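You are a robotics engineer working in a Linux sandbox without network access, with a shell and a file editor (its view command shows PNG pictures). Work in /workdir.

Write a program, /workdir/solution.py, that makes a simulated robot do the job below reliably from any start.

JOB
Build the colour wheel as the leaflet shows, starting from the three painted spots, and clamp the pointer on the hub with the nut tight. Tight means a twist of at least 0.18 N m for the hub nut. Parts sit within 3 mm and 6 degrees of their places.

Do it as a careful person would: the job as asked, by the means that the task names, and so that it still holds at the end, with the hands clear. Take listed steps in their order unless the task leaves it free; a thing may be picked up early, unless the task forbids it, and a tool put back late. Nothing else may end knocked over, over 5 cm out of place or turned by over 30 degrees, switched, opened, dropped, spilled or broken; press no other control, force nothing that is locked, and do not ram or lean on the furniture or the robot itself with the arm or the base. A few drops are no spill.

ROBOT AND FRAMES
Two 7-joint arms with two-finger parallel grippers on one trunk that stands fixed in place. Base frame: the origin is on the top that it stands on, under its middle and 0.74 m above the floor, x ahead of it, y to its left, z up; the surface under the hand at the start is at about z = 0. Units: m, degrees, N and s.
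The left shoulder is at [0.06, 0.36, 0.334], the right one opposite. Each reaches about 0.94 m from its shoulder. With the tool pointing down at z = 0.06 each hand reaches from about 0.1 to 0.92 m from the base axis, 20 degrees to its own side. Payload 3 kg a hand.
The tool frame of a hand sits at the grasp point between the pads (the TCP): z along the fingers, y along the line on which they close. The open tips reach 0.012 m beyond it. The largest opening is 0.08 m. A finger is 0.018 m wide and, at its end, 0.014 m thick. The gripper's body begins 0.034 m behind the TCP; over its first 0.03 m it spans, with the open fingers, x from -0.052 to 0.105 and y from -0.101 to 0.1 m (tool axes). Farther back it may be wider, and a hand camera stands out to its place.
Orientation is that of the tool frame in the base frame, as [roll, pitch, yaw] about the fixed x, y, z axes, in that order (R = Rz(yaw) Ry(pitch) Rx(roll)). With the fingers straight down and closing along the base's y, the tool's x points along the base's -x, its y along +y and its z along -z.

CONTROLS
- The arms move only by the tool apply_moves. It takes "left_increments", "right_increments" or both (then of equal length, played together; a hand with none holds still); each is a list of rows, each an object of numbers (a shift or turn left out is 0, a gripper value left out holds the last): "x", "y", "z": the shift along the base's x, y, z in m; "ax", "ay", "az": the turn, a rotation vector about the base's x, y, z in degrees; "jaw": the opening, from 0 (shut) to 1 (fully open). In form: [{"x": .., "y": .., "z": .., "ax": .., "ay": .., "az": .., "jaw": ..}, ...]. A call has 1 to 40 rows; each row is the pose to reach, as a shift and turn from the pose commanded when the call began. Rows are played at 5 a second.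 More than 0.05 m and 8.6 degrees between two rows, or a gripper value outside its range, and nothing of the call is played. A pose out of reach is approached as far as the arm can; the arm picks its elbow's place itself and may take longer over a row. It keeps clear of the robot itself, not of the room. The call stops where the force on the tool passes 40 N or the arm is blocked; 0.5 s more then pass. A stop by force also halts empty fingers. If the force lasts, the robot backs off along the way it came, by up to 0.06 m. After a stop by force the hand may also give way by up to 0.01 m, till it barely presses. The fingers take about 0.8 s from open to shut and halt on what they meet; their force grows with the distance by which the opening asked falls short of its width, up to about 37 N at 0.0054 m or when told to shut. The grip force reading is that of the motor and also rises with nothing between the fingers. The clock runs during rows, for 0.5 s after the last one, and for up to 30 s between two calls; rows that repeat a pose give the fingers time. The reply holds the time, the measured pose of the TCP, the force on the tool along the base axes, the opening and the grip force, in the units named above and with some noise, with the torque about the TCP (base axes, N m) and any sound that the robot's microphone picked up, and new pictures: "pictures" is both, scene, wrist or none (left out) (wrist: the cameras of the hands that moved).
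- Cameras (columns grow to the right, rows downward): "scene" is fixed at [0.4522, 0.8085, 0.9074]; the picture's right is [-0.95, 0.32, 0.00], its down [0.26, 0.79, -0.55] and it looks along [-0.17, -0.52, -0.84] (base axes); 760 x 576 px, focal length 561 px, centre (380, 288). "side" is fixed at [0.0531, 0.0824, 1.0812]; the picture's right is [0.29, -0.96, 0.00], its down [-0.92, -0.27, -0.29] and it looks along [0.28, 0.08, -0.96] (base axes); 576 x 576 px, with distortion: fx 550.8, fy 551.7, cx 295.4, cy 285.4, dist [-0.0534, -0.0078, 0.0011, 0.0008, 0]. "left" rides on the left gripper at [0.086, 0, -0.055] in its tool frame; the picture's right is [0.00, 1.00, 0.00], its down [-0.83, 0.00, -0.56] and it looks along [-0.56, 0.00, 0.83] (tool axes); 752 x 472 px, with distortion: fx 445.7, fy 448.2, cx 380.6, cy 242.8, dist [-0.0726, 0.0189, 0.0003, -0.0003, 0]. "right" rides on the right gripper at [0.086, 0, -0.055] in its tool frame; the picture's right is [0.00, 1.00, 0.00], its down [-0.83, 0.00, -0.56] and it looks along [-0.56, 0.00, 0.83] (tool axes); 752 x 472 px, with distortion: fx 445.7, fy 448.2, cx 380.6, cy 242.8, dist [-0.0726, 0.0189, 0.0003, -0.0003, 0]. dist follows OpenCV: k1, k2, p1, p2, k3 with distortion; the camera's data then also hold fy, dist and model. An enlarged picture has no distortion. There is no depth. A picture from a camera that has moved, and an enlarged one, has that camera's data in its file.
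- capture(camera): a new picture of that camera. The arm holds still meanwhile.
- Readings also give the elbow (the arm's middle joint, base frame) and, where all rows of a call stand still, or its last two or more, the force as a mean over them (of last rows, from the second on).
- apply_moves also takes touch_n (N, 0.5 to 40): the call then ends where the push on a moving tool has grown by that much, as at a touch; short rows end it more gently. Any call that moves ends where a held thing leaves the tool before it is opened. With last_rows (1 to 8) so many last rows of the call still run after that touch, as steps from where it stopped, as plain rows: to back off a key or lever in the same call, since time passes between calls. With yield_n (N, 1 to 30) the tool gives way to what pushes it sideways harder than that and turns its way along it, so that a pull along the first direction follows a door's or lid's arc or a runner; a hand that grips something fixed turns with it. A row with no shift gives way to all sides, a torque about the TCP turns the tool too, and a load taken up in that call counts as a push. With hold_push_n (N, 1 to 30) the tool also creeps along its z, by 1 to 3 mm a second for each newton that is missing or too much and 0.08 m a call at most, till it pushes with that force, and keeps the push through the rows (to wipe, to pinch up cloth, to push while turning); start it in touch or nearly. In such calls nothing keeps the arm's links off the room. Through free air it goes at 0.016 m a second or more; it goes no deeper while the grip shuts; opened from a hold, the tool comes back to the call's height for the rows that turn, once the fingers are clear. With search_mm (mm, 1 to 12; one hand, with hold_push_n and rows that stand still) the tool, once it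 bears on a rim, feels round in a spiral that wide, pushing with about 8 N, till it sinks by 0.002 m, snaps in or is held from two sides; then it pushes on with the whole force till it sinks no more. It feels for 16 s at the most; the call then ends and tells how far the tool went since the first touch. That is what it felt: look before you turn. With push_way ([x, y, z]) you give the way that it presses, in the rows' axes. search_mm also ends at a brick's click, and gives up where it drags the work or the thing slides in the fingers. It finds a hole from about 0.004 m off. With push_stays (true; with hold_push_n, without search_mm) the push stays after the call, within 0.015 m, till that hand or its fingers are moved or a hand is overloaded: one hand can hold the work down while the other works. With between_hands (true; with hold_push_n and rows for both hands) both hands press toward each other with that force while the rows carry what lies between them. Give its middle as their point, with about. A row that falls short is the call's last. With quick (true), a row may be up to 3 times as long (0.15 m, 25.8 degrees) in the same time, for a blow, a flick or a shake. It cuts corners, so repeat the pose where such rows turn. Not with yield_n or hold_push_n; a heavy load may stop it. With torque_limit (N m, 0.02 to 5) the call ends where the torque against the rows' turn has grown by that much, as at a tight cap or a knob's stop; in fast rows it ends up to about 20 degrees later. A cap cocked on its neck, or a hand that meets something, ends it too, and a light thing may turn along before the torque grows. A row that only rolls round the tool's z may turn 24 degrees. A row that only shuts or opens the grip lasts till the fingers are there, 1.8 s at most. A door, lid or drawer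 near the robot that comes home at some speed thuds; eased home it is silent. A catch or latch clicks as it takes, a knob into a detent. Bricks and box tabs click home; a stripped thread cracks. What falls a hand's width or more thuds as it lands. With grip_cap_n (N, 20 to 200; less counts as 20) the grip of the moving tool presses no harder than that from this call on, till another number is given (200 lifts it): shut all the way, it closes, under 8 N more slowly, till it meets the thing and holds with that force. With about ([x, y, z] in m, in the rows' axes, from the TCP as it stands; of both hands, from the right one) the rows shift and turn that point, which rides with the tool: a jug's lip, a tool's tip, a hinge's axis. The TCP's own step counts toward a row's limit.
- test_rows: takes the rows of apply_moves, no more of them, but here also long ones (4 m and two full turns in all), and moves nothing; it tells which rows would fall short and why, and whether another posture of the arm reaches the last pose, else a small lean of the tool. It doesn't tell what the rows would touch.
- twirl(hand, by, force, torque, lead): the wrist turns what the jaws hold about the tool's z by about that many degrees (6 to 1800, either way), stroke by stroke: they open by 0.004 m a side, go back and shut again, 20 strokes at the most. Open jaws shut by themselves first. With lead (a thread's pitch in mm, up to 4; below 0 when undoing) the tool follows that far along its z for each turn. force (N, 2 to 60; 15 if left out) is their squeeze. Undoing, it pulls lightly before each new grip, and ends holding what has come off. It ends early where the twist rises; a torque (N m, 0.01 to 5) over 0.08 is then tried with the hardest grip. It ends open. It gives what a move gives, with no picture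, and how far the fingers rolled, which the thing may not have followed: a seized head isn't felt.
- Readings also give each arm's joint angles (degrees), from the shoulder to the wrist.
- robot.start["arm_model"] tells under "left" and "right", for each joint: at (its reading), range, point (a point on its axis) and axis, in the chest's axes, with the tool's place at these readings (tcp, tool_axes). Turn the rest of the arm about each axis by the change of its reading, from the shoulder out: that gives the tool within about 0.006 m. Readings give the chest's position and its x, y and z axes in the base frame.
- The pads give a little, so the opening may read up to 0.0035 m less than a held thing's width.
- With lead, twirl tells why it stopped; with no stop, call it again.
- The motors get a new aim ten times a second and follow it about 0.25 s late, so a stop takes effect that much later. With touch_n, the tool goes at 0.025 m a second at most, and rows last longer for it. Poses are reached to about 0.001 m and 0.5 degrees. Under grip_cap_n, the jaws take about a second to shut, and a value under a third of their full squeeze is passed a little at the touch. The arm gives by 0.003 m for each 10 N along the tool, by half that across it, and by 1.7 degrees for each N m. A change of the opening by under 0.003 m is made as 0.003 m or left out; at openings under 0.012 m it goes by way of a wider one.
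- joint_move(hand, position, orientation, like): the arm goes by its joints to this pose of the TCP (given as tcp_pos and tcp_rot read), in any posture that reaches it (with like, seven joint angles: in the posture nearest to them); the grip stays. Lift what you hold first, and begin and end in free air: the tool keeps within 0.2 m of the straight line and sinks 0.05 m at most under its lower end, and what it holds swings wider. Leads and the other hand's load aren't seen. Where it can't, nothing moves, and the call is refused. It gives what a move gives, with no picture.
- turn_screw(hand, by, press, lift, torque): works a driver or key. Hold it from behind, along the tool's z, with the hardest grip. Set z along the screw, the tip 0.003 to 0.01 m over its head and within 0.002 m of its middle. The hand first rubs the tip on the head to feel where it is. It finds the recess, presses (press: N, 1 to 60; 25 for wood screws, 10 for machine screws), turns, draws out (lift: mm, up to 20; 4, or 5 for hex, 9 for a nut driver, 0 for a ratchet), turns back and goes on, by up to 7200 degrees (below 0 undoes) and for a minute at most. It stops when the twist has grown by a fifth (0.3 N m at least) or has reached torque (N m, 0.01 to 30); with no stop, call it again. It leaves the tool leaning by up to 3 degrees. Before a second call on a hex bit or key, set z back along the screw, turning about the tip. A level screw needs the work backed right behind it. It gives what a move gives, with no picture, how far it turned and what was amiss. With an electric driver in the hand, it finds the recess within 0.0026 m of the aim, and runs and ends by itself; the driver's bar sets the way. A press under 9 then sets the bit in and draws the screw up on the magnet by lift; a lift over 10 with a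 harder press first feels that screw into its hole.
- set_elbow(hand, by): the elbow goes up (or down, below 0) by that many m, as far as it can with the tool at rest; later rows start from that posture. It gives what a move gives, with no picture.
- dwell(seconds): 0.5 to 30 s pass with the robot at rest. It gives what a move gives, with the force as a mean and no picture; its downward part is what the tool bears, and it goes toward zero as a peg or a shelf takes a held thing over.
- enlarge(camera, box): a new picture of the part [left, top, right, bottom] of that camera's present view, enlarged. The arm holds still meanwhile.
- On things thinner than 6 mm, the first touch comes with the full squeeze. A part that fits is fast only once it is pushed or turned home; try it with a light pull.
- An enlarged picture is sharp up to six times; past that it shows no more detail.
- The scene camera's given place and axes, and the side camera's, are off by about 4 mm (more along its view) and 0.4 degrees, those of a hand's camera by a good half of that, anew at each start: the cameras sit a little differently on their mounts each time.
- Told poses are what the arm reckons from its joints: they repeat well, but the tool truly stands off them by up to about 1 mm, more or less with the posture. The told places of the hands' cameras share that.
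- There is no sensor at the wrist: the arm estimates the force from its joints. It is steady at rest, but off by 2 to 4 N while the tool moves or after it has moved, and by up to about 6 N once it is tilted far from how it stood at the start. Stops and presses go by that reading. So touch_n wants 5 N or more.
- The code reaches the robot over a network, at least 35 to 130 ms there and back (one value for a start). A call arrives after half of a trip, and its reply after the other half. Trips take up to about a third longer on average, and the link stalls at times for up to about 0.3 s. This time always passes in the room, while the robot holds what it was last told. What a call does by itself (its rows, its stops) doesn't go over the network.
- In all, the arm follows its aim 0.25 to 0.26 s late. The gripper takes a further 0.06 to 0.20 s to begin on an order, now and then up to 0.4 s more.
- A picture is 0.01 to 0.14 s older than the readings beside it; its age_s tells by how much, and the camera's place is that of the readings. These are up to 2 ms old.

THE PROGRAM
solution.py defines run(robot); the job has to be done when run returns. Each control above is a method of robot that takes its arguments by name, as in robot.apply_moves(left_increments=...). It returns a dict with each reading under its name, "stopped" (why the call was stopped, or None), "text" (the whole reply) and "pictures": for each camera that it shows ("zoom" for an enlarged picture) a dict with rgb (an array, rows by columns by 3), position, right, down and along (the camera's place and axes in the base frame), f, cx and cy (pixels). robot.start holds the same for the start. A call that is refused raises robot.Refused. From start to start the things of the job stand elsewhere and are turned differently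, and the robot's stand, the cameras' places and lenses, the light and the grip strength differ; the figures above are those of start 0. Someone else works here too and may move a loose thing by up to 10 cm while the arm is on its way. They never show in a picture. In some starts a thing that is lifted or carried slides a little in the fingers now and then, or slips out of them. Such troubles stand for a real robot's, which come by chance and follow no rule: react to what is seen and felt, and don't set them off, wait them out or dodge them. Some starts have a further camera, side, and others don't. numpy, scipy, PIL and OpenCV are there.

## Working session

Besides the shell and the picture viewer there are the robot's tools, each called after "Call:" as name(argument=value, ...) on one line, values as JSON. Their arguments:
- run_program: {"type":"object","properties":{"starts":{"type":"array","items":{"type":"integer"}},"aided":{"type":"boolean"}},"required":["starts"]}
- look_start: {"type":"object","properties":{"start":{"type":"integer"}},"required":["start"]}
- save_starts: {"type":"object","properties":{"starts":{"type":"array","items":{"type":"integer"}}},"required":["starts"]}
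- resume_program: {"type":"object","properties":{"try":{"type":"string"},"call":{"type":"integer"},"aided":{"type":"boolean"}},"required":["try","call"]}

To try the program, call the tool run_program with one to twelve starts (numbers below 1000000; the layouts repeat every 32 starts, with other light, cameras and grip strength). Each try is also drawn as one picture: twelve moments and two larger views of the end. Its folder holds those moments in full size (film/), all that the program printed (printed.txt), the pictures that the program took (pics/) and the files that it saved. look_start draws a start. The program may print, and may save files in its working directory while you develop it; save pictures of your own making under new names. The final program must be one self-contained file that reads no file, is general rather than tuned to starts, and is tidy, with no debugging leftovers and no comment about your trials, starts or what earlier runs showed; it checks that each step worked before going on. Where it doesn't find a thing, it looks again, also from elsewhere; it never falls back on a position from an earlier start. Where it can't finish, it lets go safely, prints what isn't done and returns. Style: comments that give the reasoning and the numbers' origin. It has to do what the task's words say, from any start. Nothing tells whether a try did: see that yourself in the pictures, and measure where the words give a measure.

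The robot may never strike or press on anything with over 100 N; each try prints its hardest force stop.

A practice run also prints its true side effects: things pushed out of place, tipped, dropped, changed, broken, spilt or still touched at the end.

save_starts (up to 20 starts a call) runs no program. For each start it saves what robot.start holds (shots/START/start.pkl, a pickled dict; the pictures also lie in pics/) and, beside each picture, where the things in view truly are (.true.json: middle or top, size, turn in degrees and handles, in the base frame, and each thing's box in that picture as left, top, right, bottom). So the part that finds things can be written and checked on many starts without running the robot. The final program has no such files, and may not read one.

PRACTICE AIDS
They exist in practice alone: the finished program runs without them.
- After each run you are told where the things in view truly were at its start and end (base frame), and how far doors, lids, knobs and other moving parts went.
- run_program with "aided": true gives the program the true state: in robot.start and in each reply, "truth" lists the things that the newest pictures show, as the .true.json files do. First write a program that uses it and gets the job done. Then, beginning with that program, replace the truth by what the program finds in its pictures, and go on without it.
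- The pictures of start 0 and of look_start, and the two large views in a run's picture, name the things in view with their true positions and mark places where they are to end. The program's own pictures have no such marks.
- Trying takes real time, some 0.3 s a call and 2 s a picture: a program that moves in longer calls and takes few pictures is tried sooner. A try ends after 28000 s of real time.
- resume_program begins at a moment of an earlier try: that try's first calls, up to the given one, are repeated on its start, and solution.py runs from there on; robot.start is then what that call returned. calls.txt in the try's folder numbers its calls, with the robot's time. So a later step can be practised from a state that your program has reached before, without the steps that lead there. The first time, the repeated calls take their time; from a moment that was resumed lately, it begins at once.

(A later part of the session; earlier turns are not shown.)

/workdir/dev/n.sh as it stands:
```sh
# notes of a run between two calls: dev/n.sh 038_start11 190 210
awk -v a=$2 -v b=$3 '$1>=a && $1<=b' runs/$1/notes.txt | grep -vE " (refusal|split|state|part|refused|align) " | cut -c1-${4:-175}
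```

```bash
cd /workdir && sh dev/n.sh 048_start20 204 218 230; echo; sh dev/n.sh 048_start3 358 375 230; echo;  sh dev/n.sh 048_start9 392 406 230; sed -n '209,213p' runs/048_start20/calls.txt | cut -c1-300; sed -n '365,369p' runs/048_start3/calls.txt | cut -c1-300; sed -n '397,401p' runs/048_start9/calls.txt | cut -c1-300
```

```text
206 381s c74 held name=yellow-orange q=1.00 pose=(411.3,276.0,78.1 h-11.0 s1.0) d=[0.05 -0.43 -0.06 -0.81 -0.01 0.05] TRUE err [-0.73 -0.11 0.55] yaw -0.0 tilt 0
206 381s c74 disc n=142 q=0.96 step=[0.17 1.16 0.93 0.21 0.23 0.28]
208 383s c74 held name=yellow-orange q=1.00 pose=(412.0,278.3,40.8 h-11.4 s0.6) d=[-0.32 0.01 0.04 -0.34 -0.05 -0.16] TRUE err [-0.07 -0.75 0.32] yaw -0.4 tilt 1
208 383s c74 disc n=91 q=0.79 step=[0.24 -0.10 1.28 0.06 0.36 -0.00]
210 385s c74 in left=0.08 off=[-0.12 -0.28 -0.10 -0.10 0.08 0.01] force=[-1.10 -0.40 3.30] q=[13 15 -3.40 156 -50 13 -42]
211 386s c74 stopped why=stopped in row 1 (left hand): the force on the tool passed its limit at 40 N (the readings are from after the stop); the commanded pose is now the measured one
214 389s c74 disc n=234 q=0.92 step=[-0.19 0.21 1.16 0.24 0.22 0.03]
214 389s c74 check name=yellow-orange q=1.00 pose=(411.7,278.6,27.4 h-10.8 s0.4) lift=0.86 d=[0.03 0.37 0.58 0.13 -0.58 0.19] close=True TRUE err [-0.23 0.64 0.86] yaw 0.2 tilt 0
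214 389s c74 plan name=red-orange arm=left cost=0.00 firm=True
218 395s c76 fits q=[1.00] upturned=False
218 395s c76 pick name=red-orange q=1.00 pose=(264.7,688.2,17.0 h0.1 s0.0) TRUE err [-0.27 -0.82 -0.47] yaw 0.1 tilt 0

359 628s c114 down off=[0.08 0.70 -0.45 0.00 -0.00 -0.25] q=[63 15 -0.10 167 -1.40 -2.50 83]
360 629s c114 shut d=-1.00 force=[-0.10 1.10 2.30]
363 634s c114 held name=lilac q=1.00 pose=(308.0,189.2,78.6 h179.2 s1.0) d=[0.08 1.19 0.33 0.96 0.36 -0.09] TRUE err [1.09 -0.88 0.13] yaw 0.2 tilt 0
363 634s c114 disc n=421 q=0.95 step=[0.42 -0.68 0.21 -0.03 -0.09 0.09]
365 636s c114 held name=lilac q=1.00 pose=(308.5,189.0,41.2 h179.8 s0.8) d=[-0.39 0.48 0.44 0.58 0.19 0.14] TRUE err [1.50 -1.07 0.65] yaw -0.2 tilt 1
365 636s c114 disc n=236 q=0.92 step=[0.28 0.08 0.48 0.05 -0.22 -0.13]
367 638s c114 stopped why=stopped in row 3 (right hand): the force on the tool passed its limit at 40 N (the readings are from after the stop); the commanded pose is now the measured one
367 638s c114 in left=0.92 off=[-0.66 -0.04 -0.90 0.04 -0.01 0.17] force=[-1.00 -0.10 0.20] q=[65 37 0.30 114 1.60 27 -25]
370 641s c115 disc n=520 q=0.95 step=[0.50 0.14 0.48 -0.11 -0.12 0.12]
370 641s c115 check name=lilac q=1.00 pose=(309.1,190.3,27.1 h179.6 s1.0) lift=0.86 d=[0.03 -0.41 0.52 0.78 0.36 0.09] close=True TRUE err [1.15 -1.77 0.61] yaw 0.6 tilt 0
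370 641s c115 plan name=sky arm=right cost=0.00 firm=True
373 645s c116 fits q=[1.00] upturned=False
373 645s c116 pick name=sky q=1.00 pose=(237.0,-4.3,15.6 h-135.1 s0.0) TRUE err [0.01 -0.30 -1.87] yaw -0.1 tilt 0
375 649s c116 down off=[0.35 0.22 -0.37 0.00 0.00 0.38] q=[62 20 0.70 154 -2.30 6.00 -69]

395 662s c95 held name=pointer q=1.00 pose=(356.7,249.1,80.3 h-19.0 s0.1) d=[-1.64 0.39 0.19 -0.04 0.13 -0.05]
395 662s c95 disc n=526 q=0.98 step=[-0.52 1.08 0.03 -0.02 0.11 0.09]
397 664s c96 held name=pointer q=1.00 pose=(357.3,249.5,70.2 h-18.9 s0.2) d=[-0.34 -0.04 0.05 -0.04 -0.00 0.00]
397 664s c96 disc n=494 q=0.98 step=[-0.05 -0.01 -0.00 -0.01 0.11 0.02]
399 667s c96 stopped why=stopped in row 9 (left hand): the force on the tool passed its limit at 40 N (the readings are from after the stop); the commanded pose is now the measured one
399 667s c96 in left=-0.06 off=[-0.19 0.65 0.06 0.07 0.02 0.36] force=[-0.90 -1.20 1.50] q=[13 10 3.30 168 -15 2.30 12]
402 670s c96 disc n=570 q=0.99 step=[0.30 -0.16 -0.12 -0.04 0.11 -0.06]
402 670s c96 check name=pointer q=0.97 pose=(358.2,249.7,38.9 h-19.4 s0.6) lift=1.47 d=[0.03 0.50 0.81 0.04 0.47 -0.36] close=True
404 674s c96 disc n=902 q=1.00 step=[0.29 -0.81 -0.30 -0.12 0.12 -0.06]
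404 674s c96 check name=red q=1.00 pose=(277.0,178.0,26.0 h-138.9 s0.1) lift=-0.20 d=[0.31 0.29 -0.22 -0.00 0.04 0.16] close=False TRUE err [1.03 -1.05 -0.51] yaw 0.1 tilt 0
404 674s c96 check name=blue q=1.00 pose=(337.6,353.0,25.8 h100.9 s0.2) lift=0.03 d=[-0.48 0.21 0.02 -0.00 0.02 -0.01] close=False TRUE err [-0.38 -0.02 -0.66] yaw -0.1 tilt 0
404 674s c96 check name=yellow q=1.00 pose=(459.1,213.3,25.7 h-19.2 s0.2) lift=0.04 d=[0.10 -0.13 0.03 0.00 -0.01 -0.14] close=False TRUE err [0.12 0.24 -0.79] yaw -0.2 tilt 0
404 674s c96 check name=orange q=1.00 pose=(378.4,143.8,26.1 h-79.2 s0.2) lift=0.10 d=[-0.42 0.25 0.10 0.00 0.00 -0.13] close=False TRUE err [1.34 -0.19 -0.42] yaw -0.2 tilt 0
404 674s c96 check name=violet q=1.00 pose=(256.9,283.8,25.7 h160.8 s0.1) lift=-0.36 d=[0.11 -0.37 -0.40 -0.00 0.09 -0.06] close=False TRUE err [0.87 -0.18 -0.77] yaw 0.8 tilt 0
404 674s c96 check name=green q=1.00 pose=(438.7,319.0,25.6 h40.7 s0.2) lift=0.04 d=[0.18 0.50 0.03 0.01 -0.01 -0.20] close=False
404 674s c96 check name=yellow-orange q=1.00 pose=(428.0,167.5,25.8 h-49.1 s0.2) lift=0.03 d=[-0.03 -0.04 0.03 -0.00 -0.00 0.00] close=False TRUE err [0.96 0.53 -0.66] yaw -0.1 tilt 0
404 674s c96 check name=red-orange q=1.00 pose=(322.5,147.2,26.1 h-109.2 s0.2) lift=0.00 d=[0.21 -0.37 -0.01 -0.00 0.02 -0.12] close=False TRUE err [0.52 0.24 -0.39] yaw 0.8 tilt 0
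404 674s c96 check name=red-violet q=0.90 pose=(252.7,228.3,25.9 h-170.2 s0.1) lift=-0.29 d=[0.14 -0.12 -0.32 0.01 0.06 -1.13] close=False TRUE err [0.73 -0.71 -0.61] yaw -0.2 tilt 0
404 674s c96 check name=blue-violet q=1.00 pose=(287.5,329.4,25.8 h130.9 s0.2) lift=-0.17 d=[0.33 0.24 -0.19 0.00 0.05 -0.03] close=False TRUE err [0.52 -0.61 -0.70] yaw -0.1 tilt 0
404 674s c96 check name=blue-green q=1.00 pose=(393.1,349.7,25.7 h70.9 s0.2) lift=0.06 d=[0.18 -0.04 0.05 -0.00 0.01 -0.04] close=False
404 674s c96 check name=yellow-green q=1.00 pose=(462.5,268.5,25.6 h10.9 s0.2) lift=-0.04 d=[-0.53 -0.08 -0.05 0.00 0.01 -0.04] close=False
404 674s c96 check name=primrose q=1.00 pose=(400.3,233.8,25.9 h-19.2 s0.2) lift=0.08 d=[0.30 0.02 0.08 -0.00 -0.01 -0.09] close=False TRUE err [0.29 -0.23 -0.62] yaw -0.2 tilt 0
404 674s c96 check name=peach q=1.00 pose=(366.9,204.8,26.0 h-79.2 s0.2) lift=0.03 d=[0.05 0.53 0.03 0.00 0.00 -0.09] close=False TRUE err [0.90 -0.22 -0.54] yaw -0.2 tilt 0
404 674s c96 check name=rose q=1.00 pose=(324.8,219.2,25.9 h-139.3 s0.2) lift=-0.10 d=[-0.27 0.37 -0.11 -0.00 0.01 -0.17] close=False TRUE err [0.77 -0.82 -0.58] yaw -0.3 tilt 0
404 674s c96 check name=lilac q=1.00 pose=(315.6,263.1,25.9 h160.9 s0.2) lift=-0.08 d=[0.34 -0.03 -0.08 0.00 0.01 0.04] close=False TRUE err [0.59 0.13 -0.58] yaw -0.1 tilt 0
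404 674s c96 check name=sky q=1.00 pose=(349.7,292.2,25.9 h101.0 s0.2) lift=-0.01 d=[0.02 -0.11 -0.02 0.00 0.01 0.08] close=False TRUE err [0.65 0.16 -0.65] yaw -0.0 tilt 0
404 674s c96 check name=mint q=1.00 pose=(392.1,277.4,25.8 h40.7 s0.2) lift=0.02 d=[0.27 -0.49 0.02 0.00 -0.00 -0.21] close=False TRUE err [0.12 0.36 -0.70] yaw 0.7 tilt 0
404 674s c96 check name=pointer q=0.92 pose=(358.8,248.6,38.0 h-19.2 s0.2) lift=0.16 d=[0.70 0.44 0.15 0.00 -0.01 -0.14] close=False
404 674s c97 plan name=nut arm=left cost=0.00 firm=True
209 383.6 s apply_moves
210 384.8 s apply_moves
211 386.1 s apply_moves
212 387.4 s apply_moves
213 388.4 s apply_moves
365 635.7 s apply_moves
366 636.6 s apply_moves
367 637.9 s apply_moves
368 639.1 s apply_moves
369 640.1 s apply_moves
397 663.8 s apply_moves
398 664.8 s apply_moves
399 667.3 s apply_moves
400 668.6 s apply_moves
401 669.5 s apply_moves
```

```bash
cd /workdir && sh dev/n.sh 048_start14 55 125 200 | grep -v " refusal \| part \| disc " | head -70; sh dev/n.sh 048_start3 180 215 200 | grep -v " refusal \| part \| disc " | head -40
```

```text
55 125s c50 fits q=[0.95] upturned=False
55 125s c50 pick name=blue q=0.95 pose=(203.2,-175.2,17.4 h-113.0 s0.0) TRUE err [0.16 0.79 -0.08] yaw 0.0 tilt 0
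57 130s c50 down off=[-0.46 0.08 -0.58 0.20 -0.30 -0.17] q=[50 19 -11 157 -136 -5.90 18]
58 131s c50 shut d=-1.10 force=[-0.80 0.30 -0.10]
61 138s c50 stopped why=stopped (right hand): the held thing left the tool; the commanded pose is now the measured one
96 305s c145 topple patch=(483.4,262.7,32.7 h117.2 s0.0) start=(452.3,246.7,44.7 h177.2 s0.0) end=(501.2,271.9,44.7 h177.2 s0.0)
100 314s c145 SETBACK why=the blue is not to be found
105 322s c150 plan name=blue arm=left cost=60.00 firm=False
108 330s c151 fits q=[0.97] upturned=False
108 330s c151 pick name=blue q=0.97 pose=(492.0,267.2,23.6 h-153.8 s22.8) TRUE err [0.71 -0.87 -0.40] yaw 0.2 tilt 22
108 330s c152 plan name=blue arm=left cost=76.00 firm=False
111 335s c153 fits q=[1.00] upturned=False
111 335s c153 pick name=blue q=1.00 pose=(491.9,267.5,23.5 h-154.1 s23.2) TRUE err [0.66 -0.68 -0.45] yaw -0.1 tilt 22
113 338s c153 down off=[0.44 0.02 0.53 0.13 -0.02 0.08] q=[7.10 24 3.20 137 20 40 18]
114 340s c153 shut d=-1.20 force=[-1.10 1.20 -0.50]
120 353s c155 stopped why=stopped in row 9 (left hand): the force on the tool changed by as much as was asked; the commanded pose now lies on the row's line, as far along as the tool got
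120 353s c155 put name=blue pose=(415.0,0.0,17.6 h0.0 s0.0) left=-0.79 TRUE err [-0.99 0.00 0.09] yaw -1.0 tilt 1
122 355s c155 plan name=blue arm=right cost=0.00 firm=True
182 356s c89 check name=green q=1.00 pose=(407.0,281.3,26.0 h59.4 s0.2) lift=-0.53 d=[-0.13 -0.31 -0.60 0.14 0.06 -0.31] close=True
184 358s c89 check name=red q=1.00 pose=(299.0,96.4,25.7 h-120.3 s0.2) lift=-0.04 d=[-0.17 0.31 -0.05 0.00 0.01 -0.01] close=False TRUE err [1.02 -1.56 -0.76] yaw -0.3 tilt 0
184 358s c89 check name=blue q=1.00 pose=(299.4,281.7,26.4 h119.7 s0.2) lift=0.02 d=[0.04 0.12 0.01 0.01 0.01 -0.04] close=False TRUE err [0.40 -1.25 -0.10] yaw -0.3 tilt 0
184 358s c89 check name=yellow q=1.00 pose=(459.5,188.2,26.1 h-0.2 s0.2) lift=0.03 d=[-0.04 -0.14 0.02 -0.00 -0.02 0.11] close=False TRUE err [0.55 -1.77 -0.39] yaw -0.2 tilt 0
184 358s c89 check name=orange q=1.00 pose=(405.5,95.7,25.8 h-60.4 s0.2) lift=0.04 d=[0.13 -0.27 0.03 -0.00 -0.02 -0.15] close=False TRUE err [0.49 -1.30 -0.68] yaw -0.4 tilt 0
184 358s c89 check name=violet q=0.98 pose=(245.3,189.4,25.9 h179.5 s0.2) lift=-0.21 d=[0.31 -0.07 -0.22 0.01 0.02 -0.28] close=False TRUE err [0.28 -1.57 -0.63] yaw 0.5 tilt 0
184 358s c89 check name=green q=1.00 pose=(406.4,281.1,26.2 h59.4 s0.1) lift=-0.13 d=[-0.20 -0.02 -0.15 -0.01 0.04 -0.29] close=False
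184 358s c89 plan name=yellow-orange arm=left cost=0.00 firm=True
188 368s c91 fits q=[1.00] upturned=False
188 368s c91 pick name=yellow-orange q=1.00 pose=(313.6,487.9,17.3 h-0.2 s0.0) TRUE err [-0.44 -0.08 -0.24] yaw -0.2 tilt 0
190 373s c91 stopped why=stopped in row 6 (left hand): the force on the tool changed by as much as was asked; the commanded pose now lies on the row's line, as far along as the tool got
190 373s c91 down off=[0.58 0.34 -6.74 0.30 -0.00 -0.24] q=[-13 24 -24 146 -141 -15 17]
190 373s c91 SETBACK why=the fingers did not get down over the yellow-orange
196 384s c96 plan name=yellow-orange arm=left cost=0.00 firm=True
199 394s c97 fits q=[1.00] upturned=False
199 394s c97 pick name=yellow-orange q=1.00 pose=(288.4,505.6,17.0 h-0.2 s0.0) TRUE err [-0.55 -0.41 -0.46] yaw -0.2 tilt 0
201 398s c97 down off=[-0.20 0.55 0.14 0.40 0.00 0.02] q=[-27 23 -15 148 -146 -11 -164]
202 400s c97 shut d=-0.70 force=[-0.50 0.50 -2.20]
207 411s c97 held name=yellow-orange q=1.00 pose=(443.9,136.5,80.3 h-30.9 s1.2) d=[-0.22 0.06 0.46 -1.23 0.15 -0.48] TRUE err [-0.17 0.39 0.76] yaw -0.9 tilt 1
209 413s c97 held name=yellow-orange q=1.00 pose=(444.2,136.4,40.5 h-30.4 s0.3) d=[-0.51 -0.11 0.16 -0.34 0.13 -0.00] TRUE err [0.21 0.38 1.02] yaw -0.4 tilt 1
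211 415s c98 stopped why=stopped in row 3 (left hand): the force on the tool changed by as much as was asked; the commanded pose now lies on the row's line, as far along as the tool got
211 415s c98 in left=0.22 off=[-0.18 0.18 -0.22 0.17 0.00 0.11] force=[-3.70 0.50 2.10] q=[33 22 -2.30 146 -3.30 12 94]
214 418s c98 check name=yellow-orange q=1.00 pose=(445.0,135.9,26.6 h-30.3 s0.3) lift=0.40 d=[0.15 0.05 0.26 0.07 -0.28 0.03] close=True TRUE err [-0.02 -0.12 0.13] yaw -0.3 tilt 0
214 418s c98 plan name=red-orange arm=left cost=0.00 firm=True
```

```bash
cd /workdir && ls runs/048_start0 runs/048_start0/film | head -40; cat dev/build.py dev/ed.py; python3 -c "import pyflakes" ; python3 -c "import pycodestyle"; python3 --version; awk 'length>115' src/*.py | grep -v "self.note" | wc -l; awk 'length>110' src/*.py | grep -v "self.note" | wc -l; awk 'length>100' src/*.py | grep -v "self.note" | wc -l; ls; ls dev/*.png | head -30
```

```text
runs/048_start0:
calls.txt
film
film.png
log.pkl
notes.txt
pics
printed.txt
solution.py
start.pkl
states.pkl

runs/048_start0/film:
00_0s.png
01_38s.png
02_66s.png
03_134s.png
04_189s.png
05_260s.png
06_321s.png
07_442s.png
08_611s.png
09_799s.png
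10_889s.png
11_1013s.png
import sys, glob
# usage: build.py [extra tail files]; joins src/NN_*.py into solution.py
parts=sorted(glob.glob('/workdir/src/[0-9][0-9]_*.py'))
upto=None
args=sys.argv[1:]
if args and args[0].isdigit(): upto=args.pop(0); parts=[p for p in parts if p.split('/')[-1][:2]<=upto]
text=''.join(open(p).read() for p in parts+args)
open('/workdir/solution.py','w').write(text.rstrip()+'\n')
print(len(text.splitlines()),'lines')
def sub(p, a, b):
    p = '/workdir/' + p
    s = open(p).read(); assert s.count(a) == 1, (p, a, s.count(a)); open(p, 'w').write(s.replace(a, b))
def between(p, a, b, new):
    p = '/workdir/' + p
    s = open(p).read(); i = s.index(a); j = s.index(b, i) if b else len(s); open(p, 'w').write(s[:i] + new + s[j:])
Python 3.13.15
2
14
91
dev
pics
runs
shots
solution.py
src
start0
view
dev/o.png
dev/o1.png
dev/o2.pngTraceback (most recent call last):
  File "<string>", line 1, in <module>
    import pyflakes
ModuleNotFoundError: No module named 'pyflakes'
Traceback (most recent call last):
  File "<string>", line 1, in <module>
    import pycodestyle
ModuleNotFoundError: No module named 'pycodestyle'
```

```bash
cd /workdir && ls pics view | head -30; cat dev/t7.py; grep -n " leaflet " runs/048_start0/notes.txt runs/048_start13/notes.txt; ls runs/048_start0/pics | head -20; ls runs/048_start0/pics | tail -8
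```

```text
pics:

view:
a.png
b.png
m0.png
m1.png
m2.png
m3.png
exec(open('/workdir/dev/off.py').read())
run=sys.argv[1]; tags=sys.argv[2].split(',')
L=log_of(run); ims=[]
for e in L:
    if e['tag'] in tags:
        im=cv2.imdecode(e['pic']['png'],1).copy(); cv2.putText(im,e['tag'],(5,25),0,0.9,(255,0,255),2); ims.append(im)
        for t in e['truth'] or []:
            if len(sys.argv)>4 and t['name'].startswith(sys.argv[4]): print(e['tag'],t['name'],np.array(t['centre'])*1e3,t['yaw'],t['tilt'])
montage('dev/o.png',ims,2 if len(ims)<5 else 3,float(sys.argv[3]))
runs/048_start0/notes.txt:8:17 33s c3 leaflet pose=(530.7,208.0,4.1 h-2.2 s29.1)
runs/048_start13/notes.txt:8:17 34s c3 leaflet pose=(533.2,198.9,4.9 h0.3 s29.9)
000_left.json
000_left.png
000_right.json
000_right.png
000_scene.json
000_scene.png
000_side.json
000_side.png
006_left.json
006_left.png
008_left.json
008_left.png
011_left.json
011_left.png
014_left.json
014_left.png
017_left.json
017_left.png
019_left.json
019_left.png
502_left.json
502_left.png
511_right.json
511_right.png
697_right.json
697_right.png
699_right.json
699_right.png
```

```bash
cd /workdir && python3 - <<'E'
import cv2, numpy as np, glob
ims=[]
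for s in (0,5):
    im=cv2.imread(f'runs/048_start{s}/pics/017_left.png'); ims.append(im)
for s in (0,5):
    f=sorted(glob.glob(f'runs/048_start{s}/pics/*_left.png')+glob.glob(f'runs/048_start{s}/pics/*_right.png'))[-1]; print(f)
    ims.append(cv2.imread(f))
cv2.imwrite('view/final_a.png', np.vstack([np.hstack(ims[:2]),np.hstack(ims[2:])]))
E
```

```text
runs/048_start0/pics/699_right.png
runs/048_start5/pics/697_left.png[ WARN:0@0.024] global loadsave.cpp:275 findDecoder imread_('runs/048_start5/pics/017_left.png'): can't open/read file: check file path/integrity
Traceback (most recent call last):
  File "<stdin>", line 8, in <module>
ValueError: all the input arrays must have same number of dimensions, but the array at index 0 has 3 dimension(s) and the array at index 1 has 1 dimension(s)
```

View /workdir/view/final_a.png

```text
The path /workdir/view/final_a.png does not exist. Please provide a valid path.
```

```bash
cd /workdir && python3 - <<'E'
import cv2, numpy as np, glob
ims=[cv2.imread('runs/048_start0/pics/017_left.png'), cv2.imread('runs/048_start13/pics/017_left.png')]
for s in (0,5):
    f=sorted(glob.glob(f'runs/048_start{s}/pics/*_left.png')+glob.glob(f'runs/048_start{s}/pics/*_right.png'))[-1]; print(f)
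    ims.append(cv2.imread(f))
cv2.imwrite('view/final_a.png', np.vstack([np.hstack(ims[:2]),np.hstack(ims[2:])]))
E
```

```text
runs/048_start0/pics/699_right.png
runs/048_start5/pics/697_left.png
```

View /workdir/view/final_a.png

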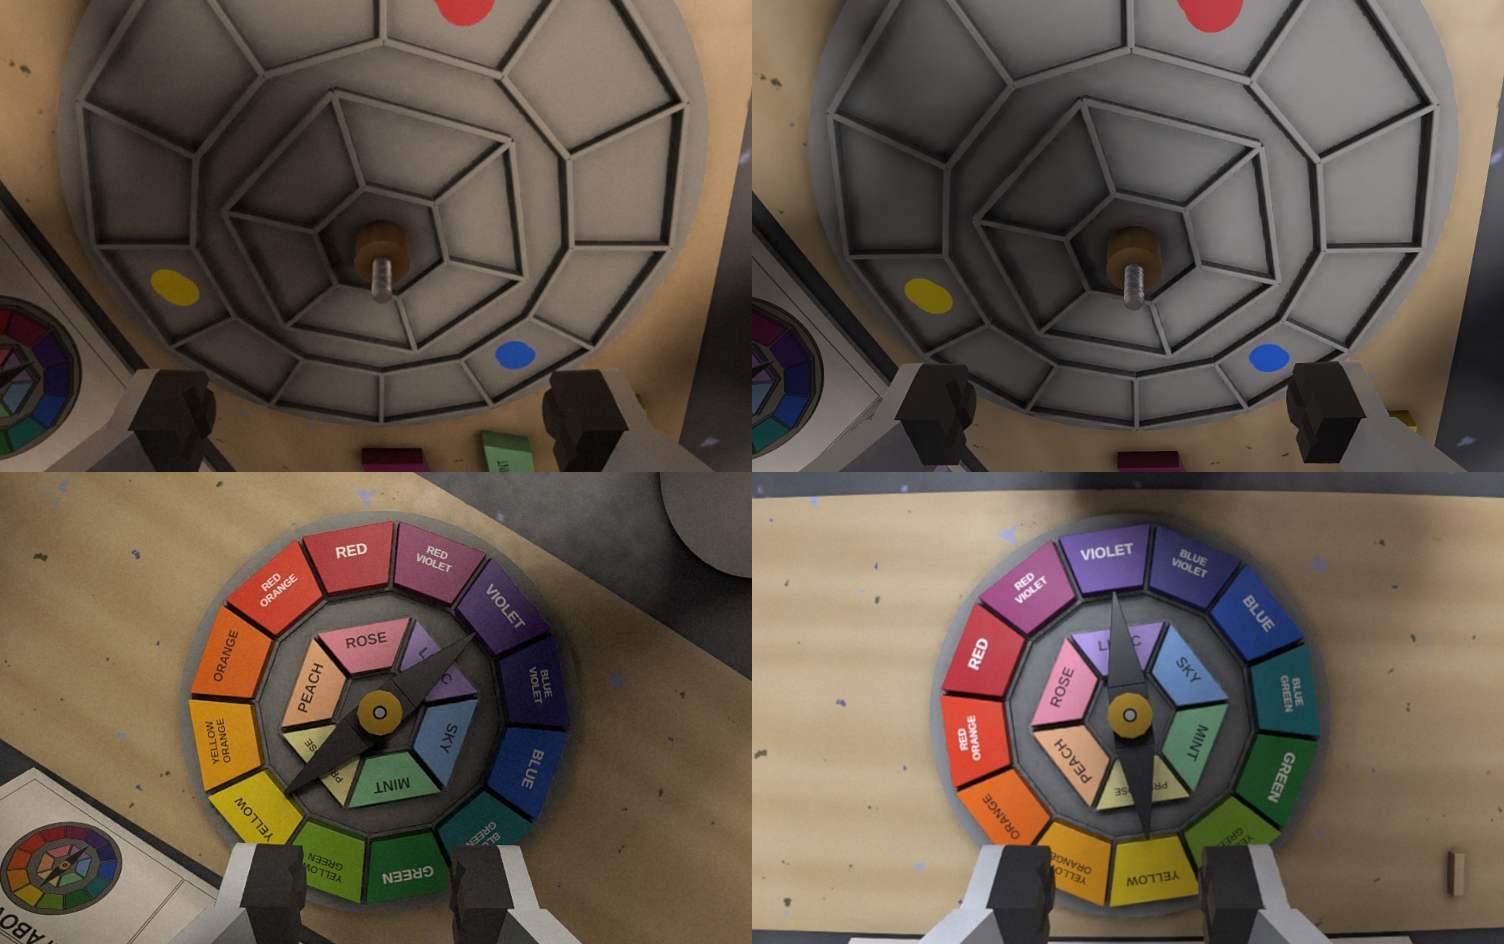

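```bash
cd /workdir && ls runs | head -20; ls runs/001_start0/pics runs/002_start0/pics 2>/dev/null | head -40; ls runs/*/pics/*zoom*.png 2>/dev/null | head
```

```text
002_start1
004_start0
005_start0
006_start0
007_start0
008_start0
009_start0
010_start1
011_start3
012_start3
013_start1
013_start10
013_start13
013_start20
013_start23
013_start25
013_start26
013_start8
014_start10
015_start10
runs/004_start0/pics/003_zoom.png
runs/004_start0/pics/004_zoom.png
runs/004_start0/pics/005_zoom.png
runs/004_start0/pics/006_zoom.png
runs/004_start0/pics/009_zoom.png
runs/005_start0/pics/004_zoom.png
runs/005_start0/pics/011_zoom.png
runs/005_start0/pics/016_zoom.png
runs/005_start0/pics/020_zoom.png
runs/005_start0/pics/024_zoom.png
```

```bash
cd /workdir && python3 - <<'E'
import cv2, numpy as np, glob
fs=sorted(glob.glob('runs/004_start0/pics/*zoom.png'))
ims=[cv2.imread(f) for f in fs]; print([i.shape for i in ims])
ims=[cv2.resize(i,(752,int(752*i.shape[0]/i.shape[1]))) for i in ims[:4]]
h=max(i.shape[0] for i in ims); ims=[np.pad(i,((0,h-i.shape[0]),(0,0),(0,0))) for i in ims]
cv2.imwrite('view/final_b.png', np.vstack([np.hstack(ims[:2]),np.hstack(ims[2:])]))
E
```

```text
[(472, 752, 3), (472, 752, 3), (472, 752, 3), (472, 752, 3), (472, 752, 3)]
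```

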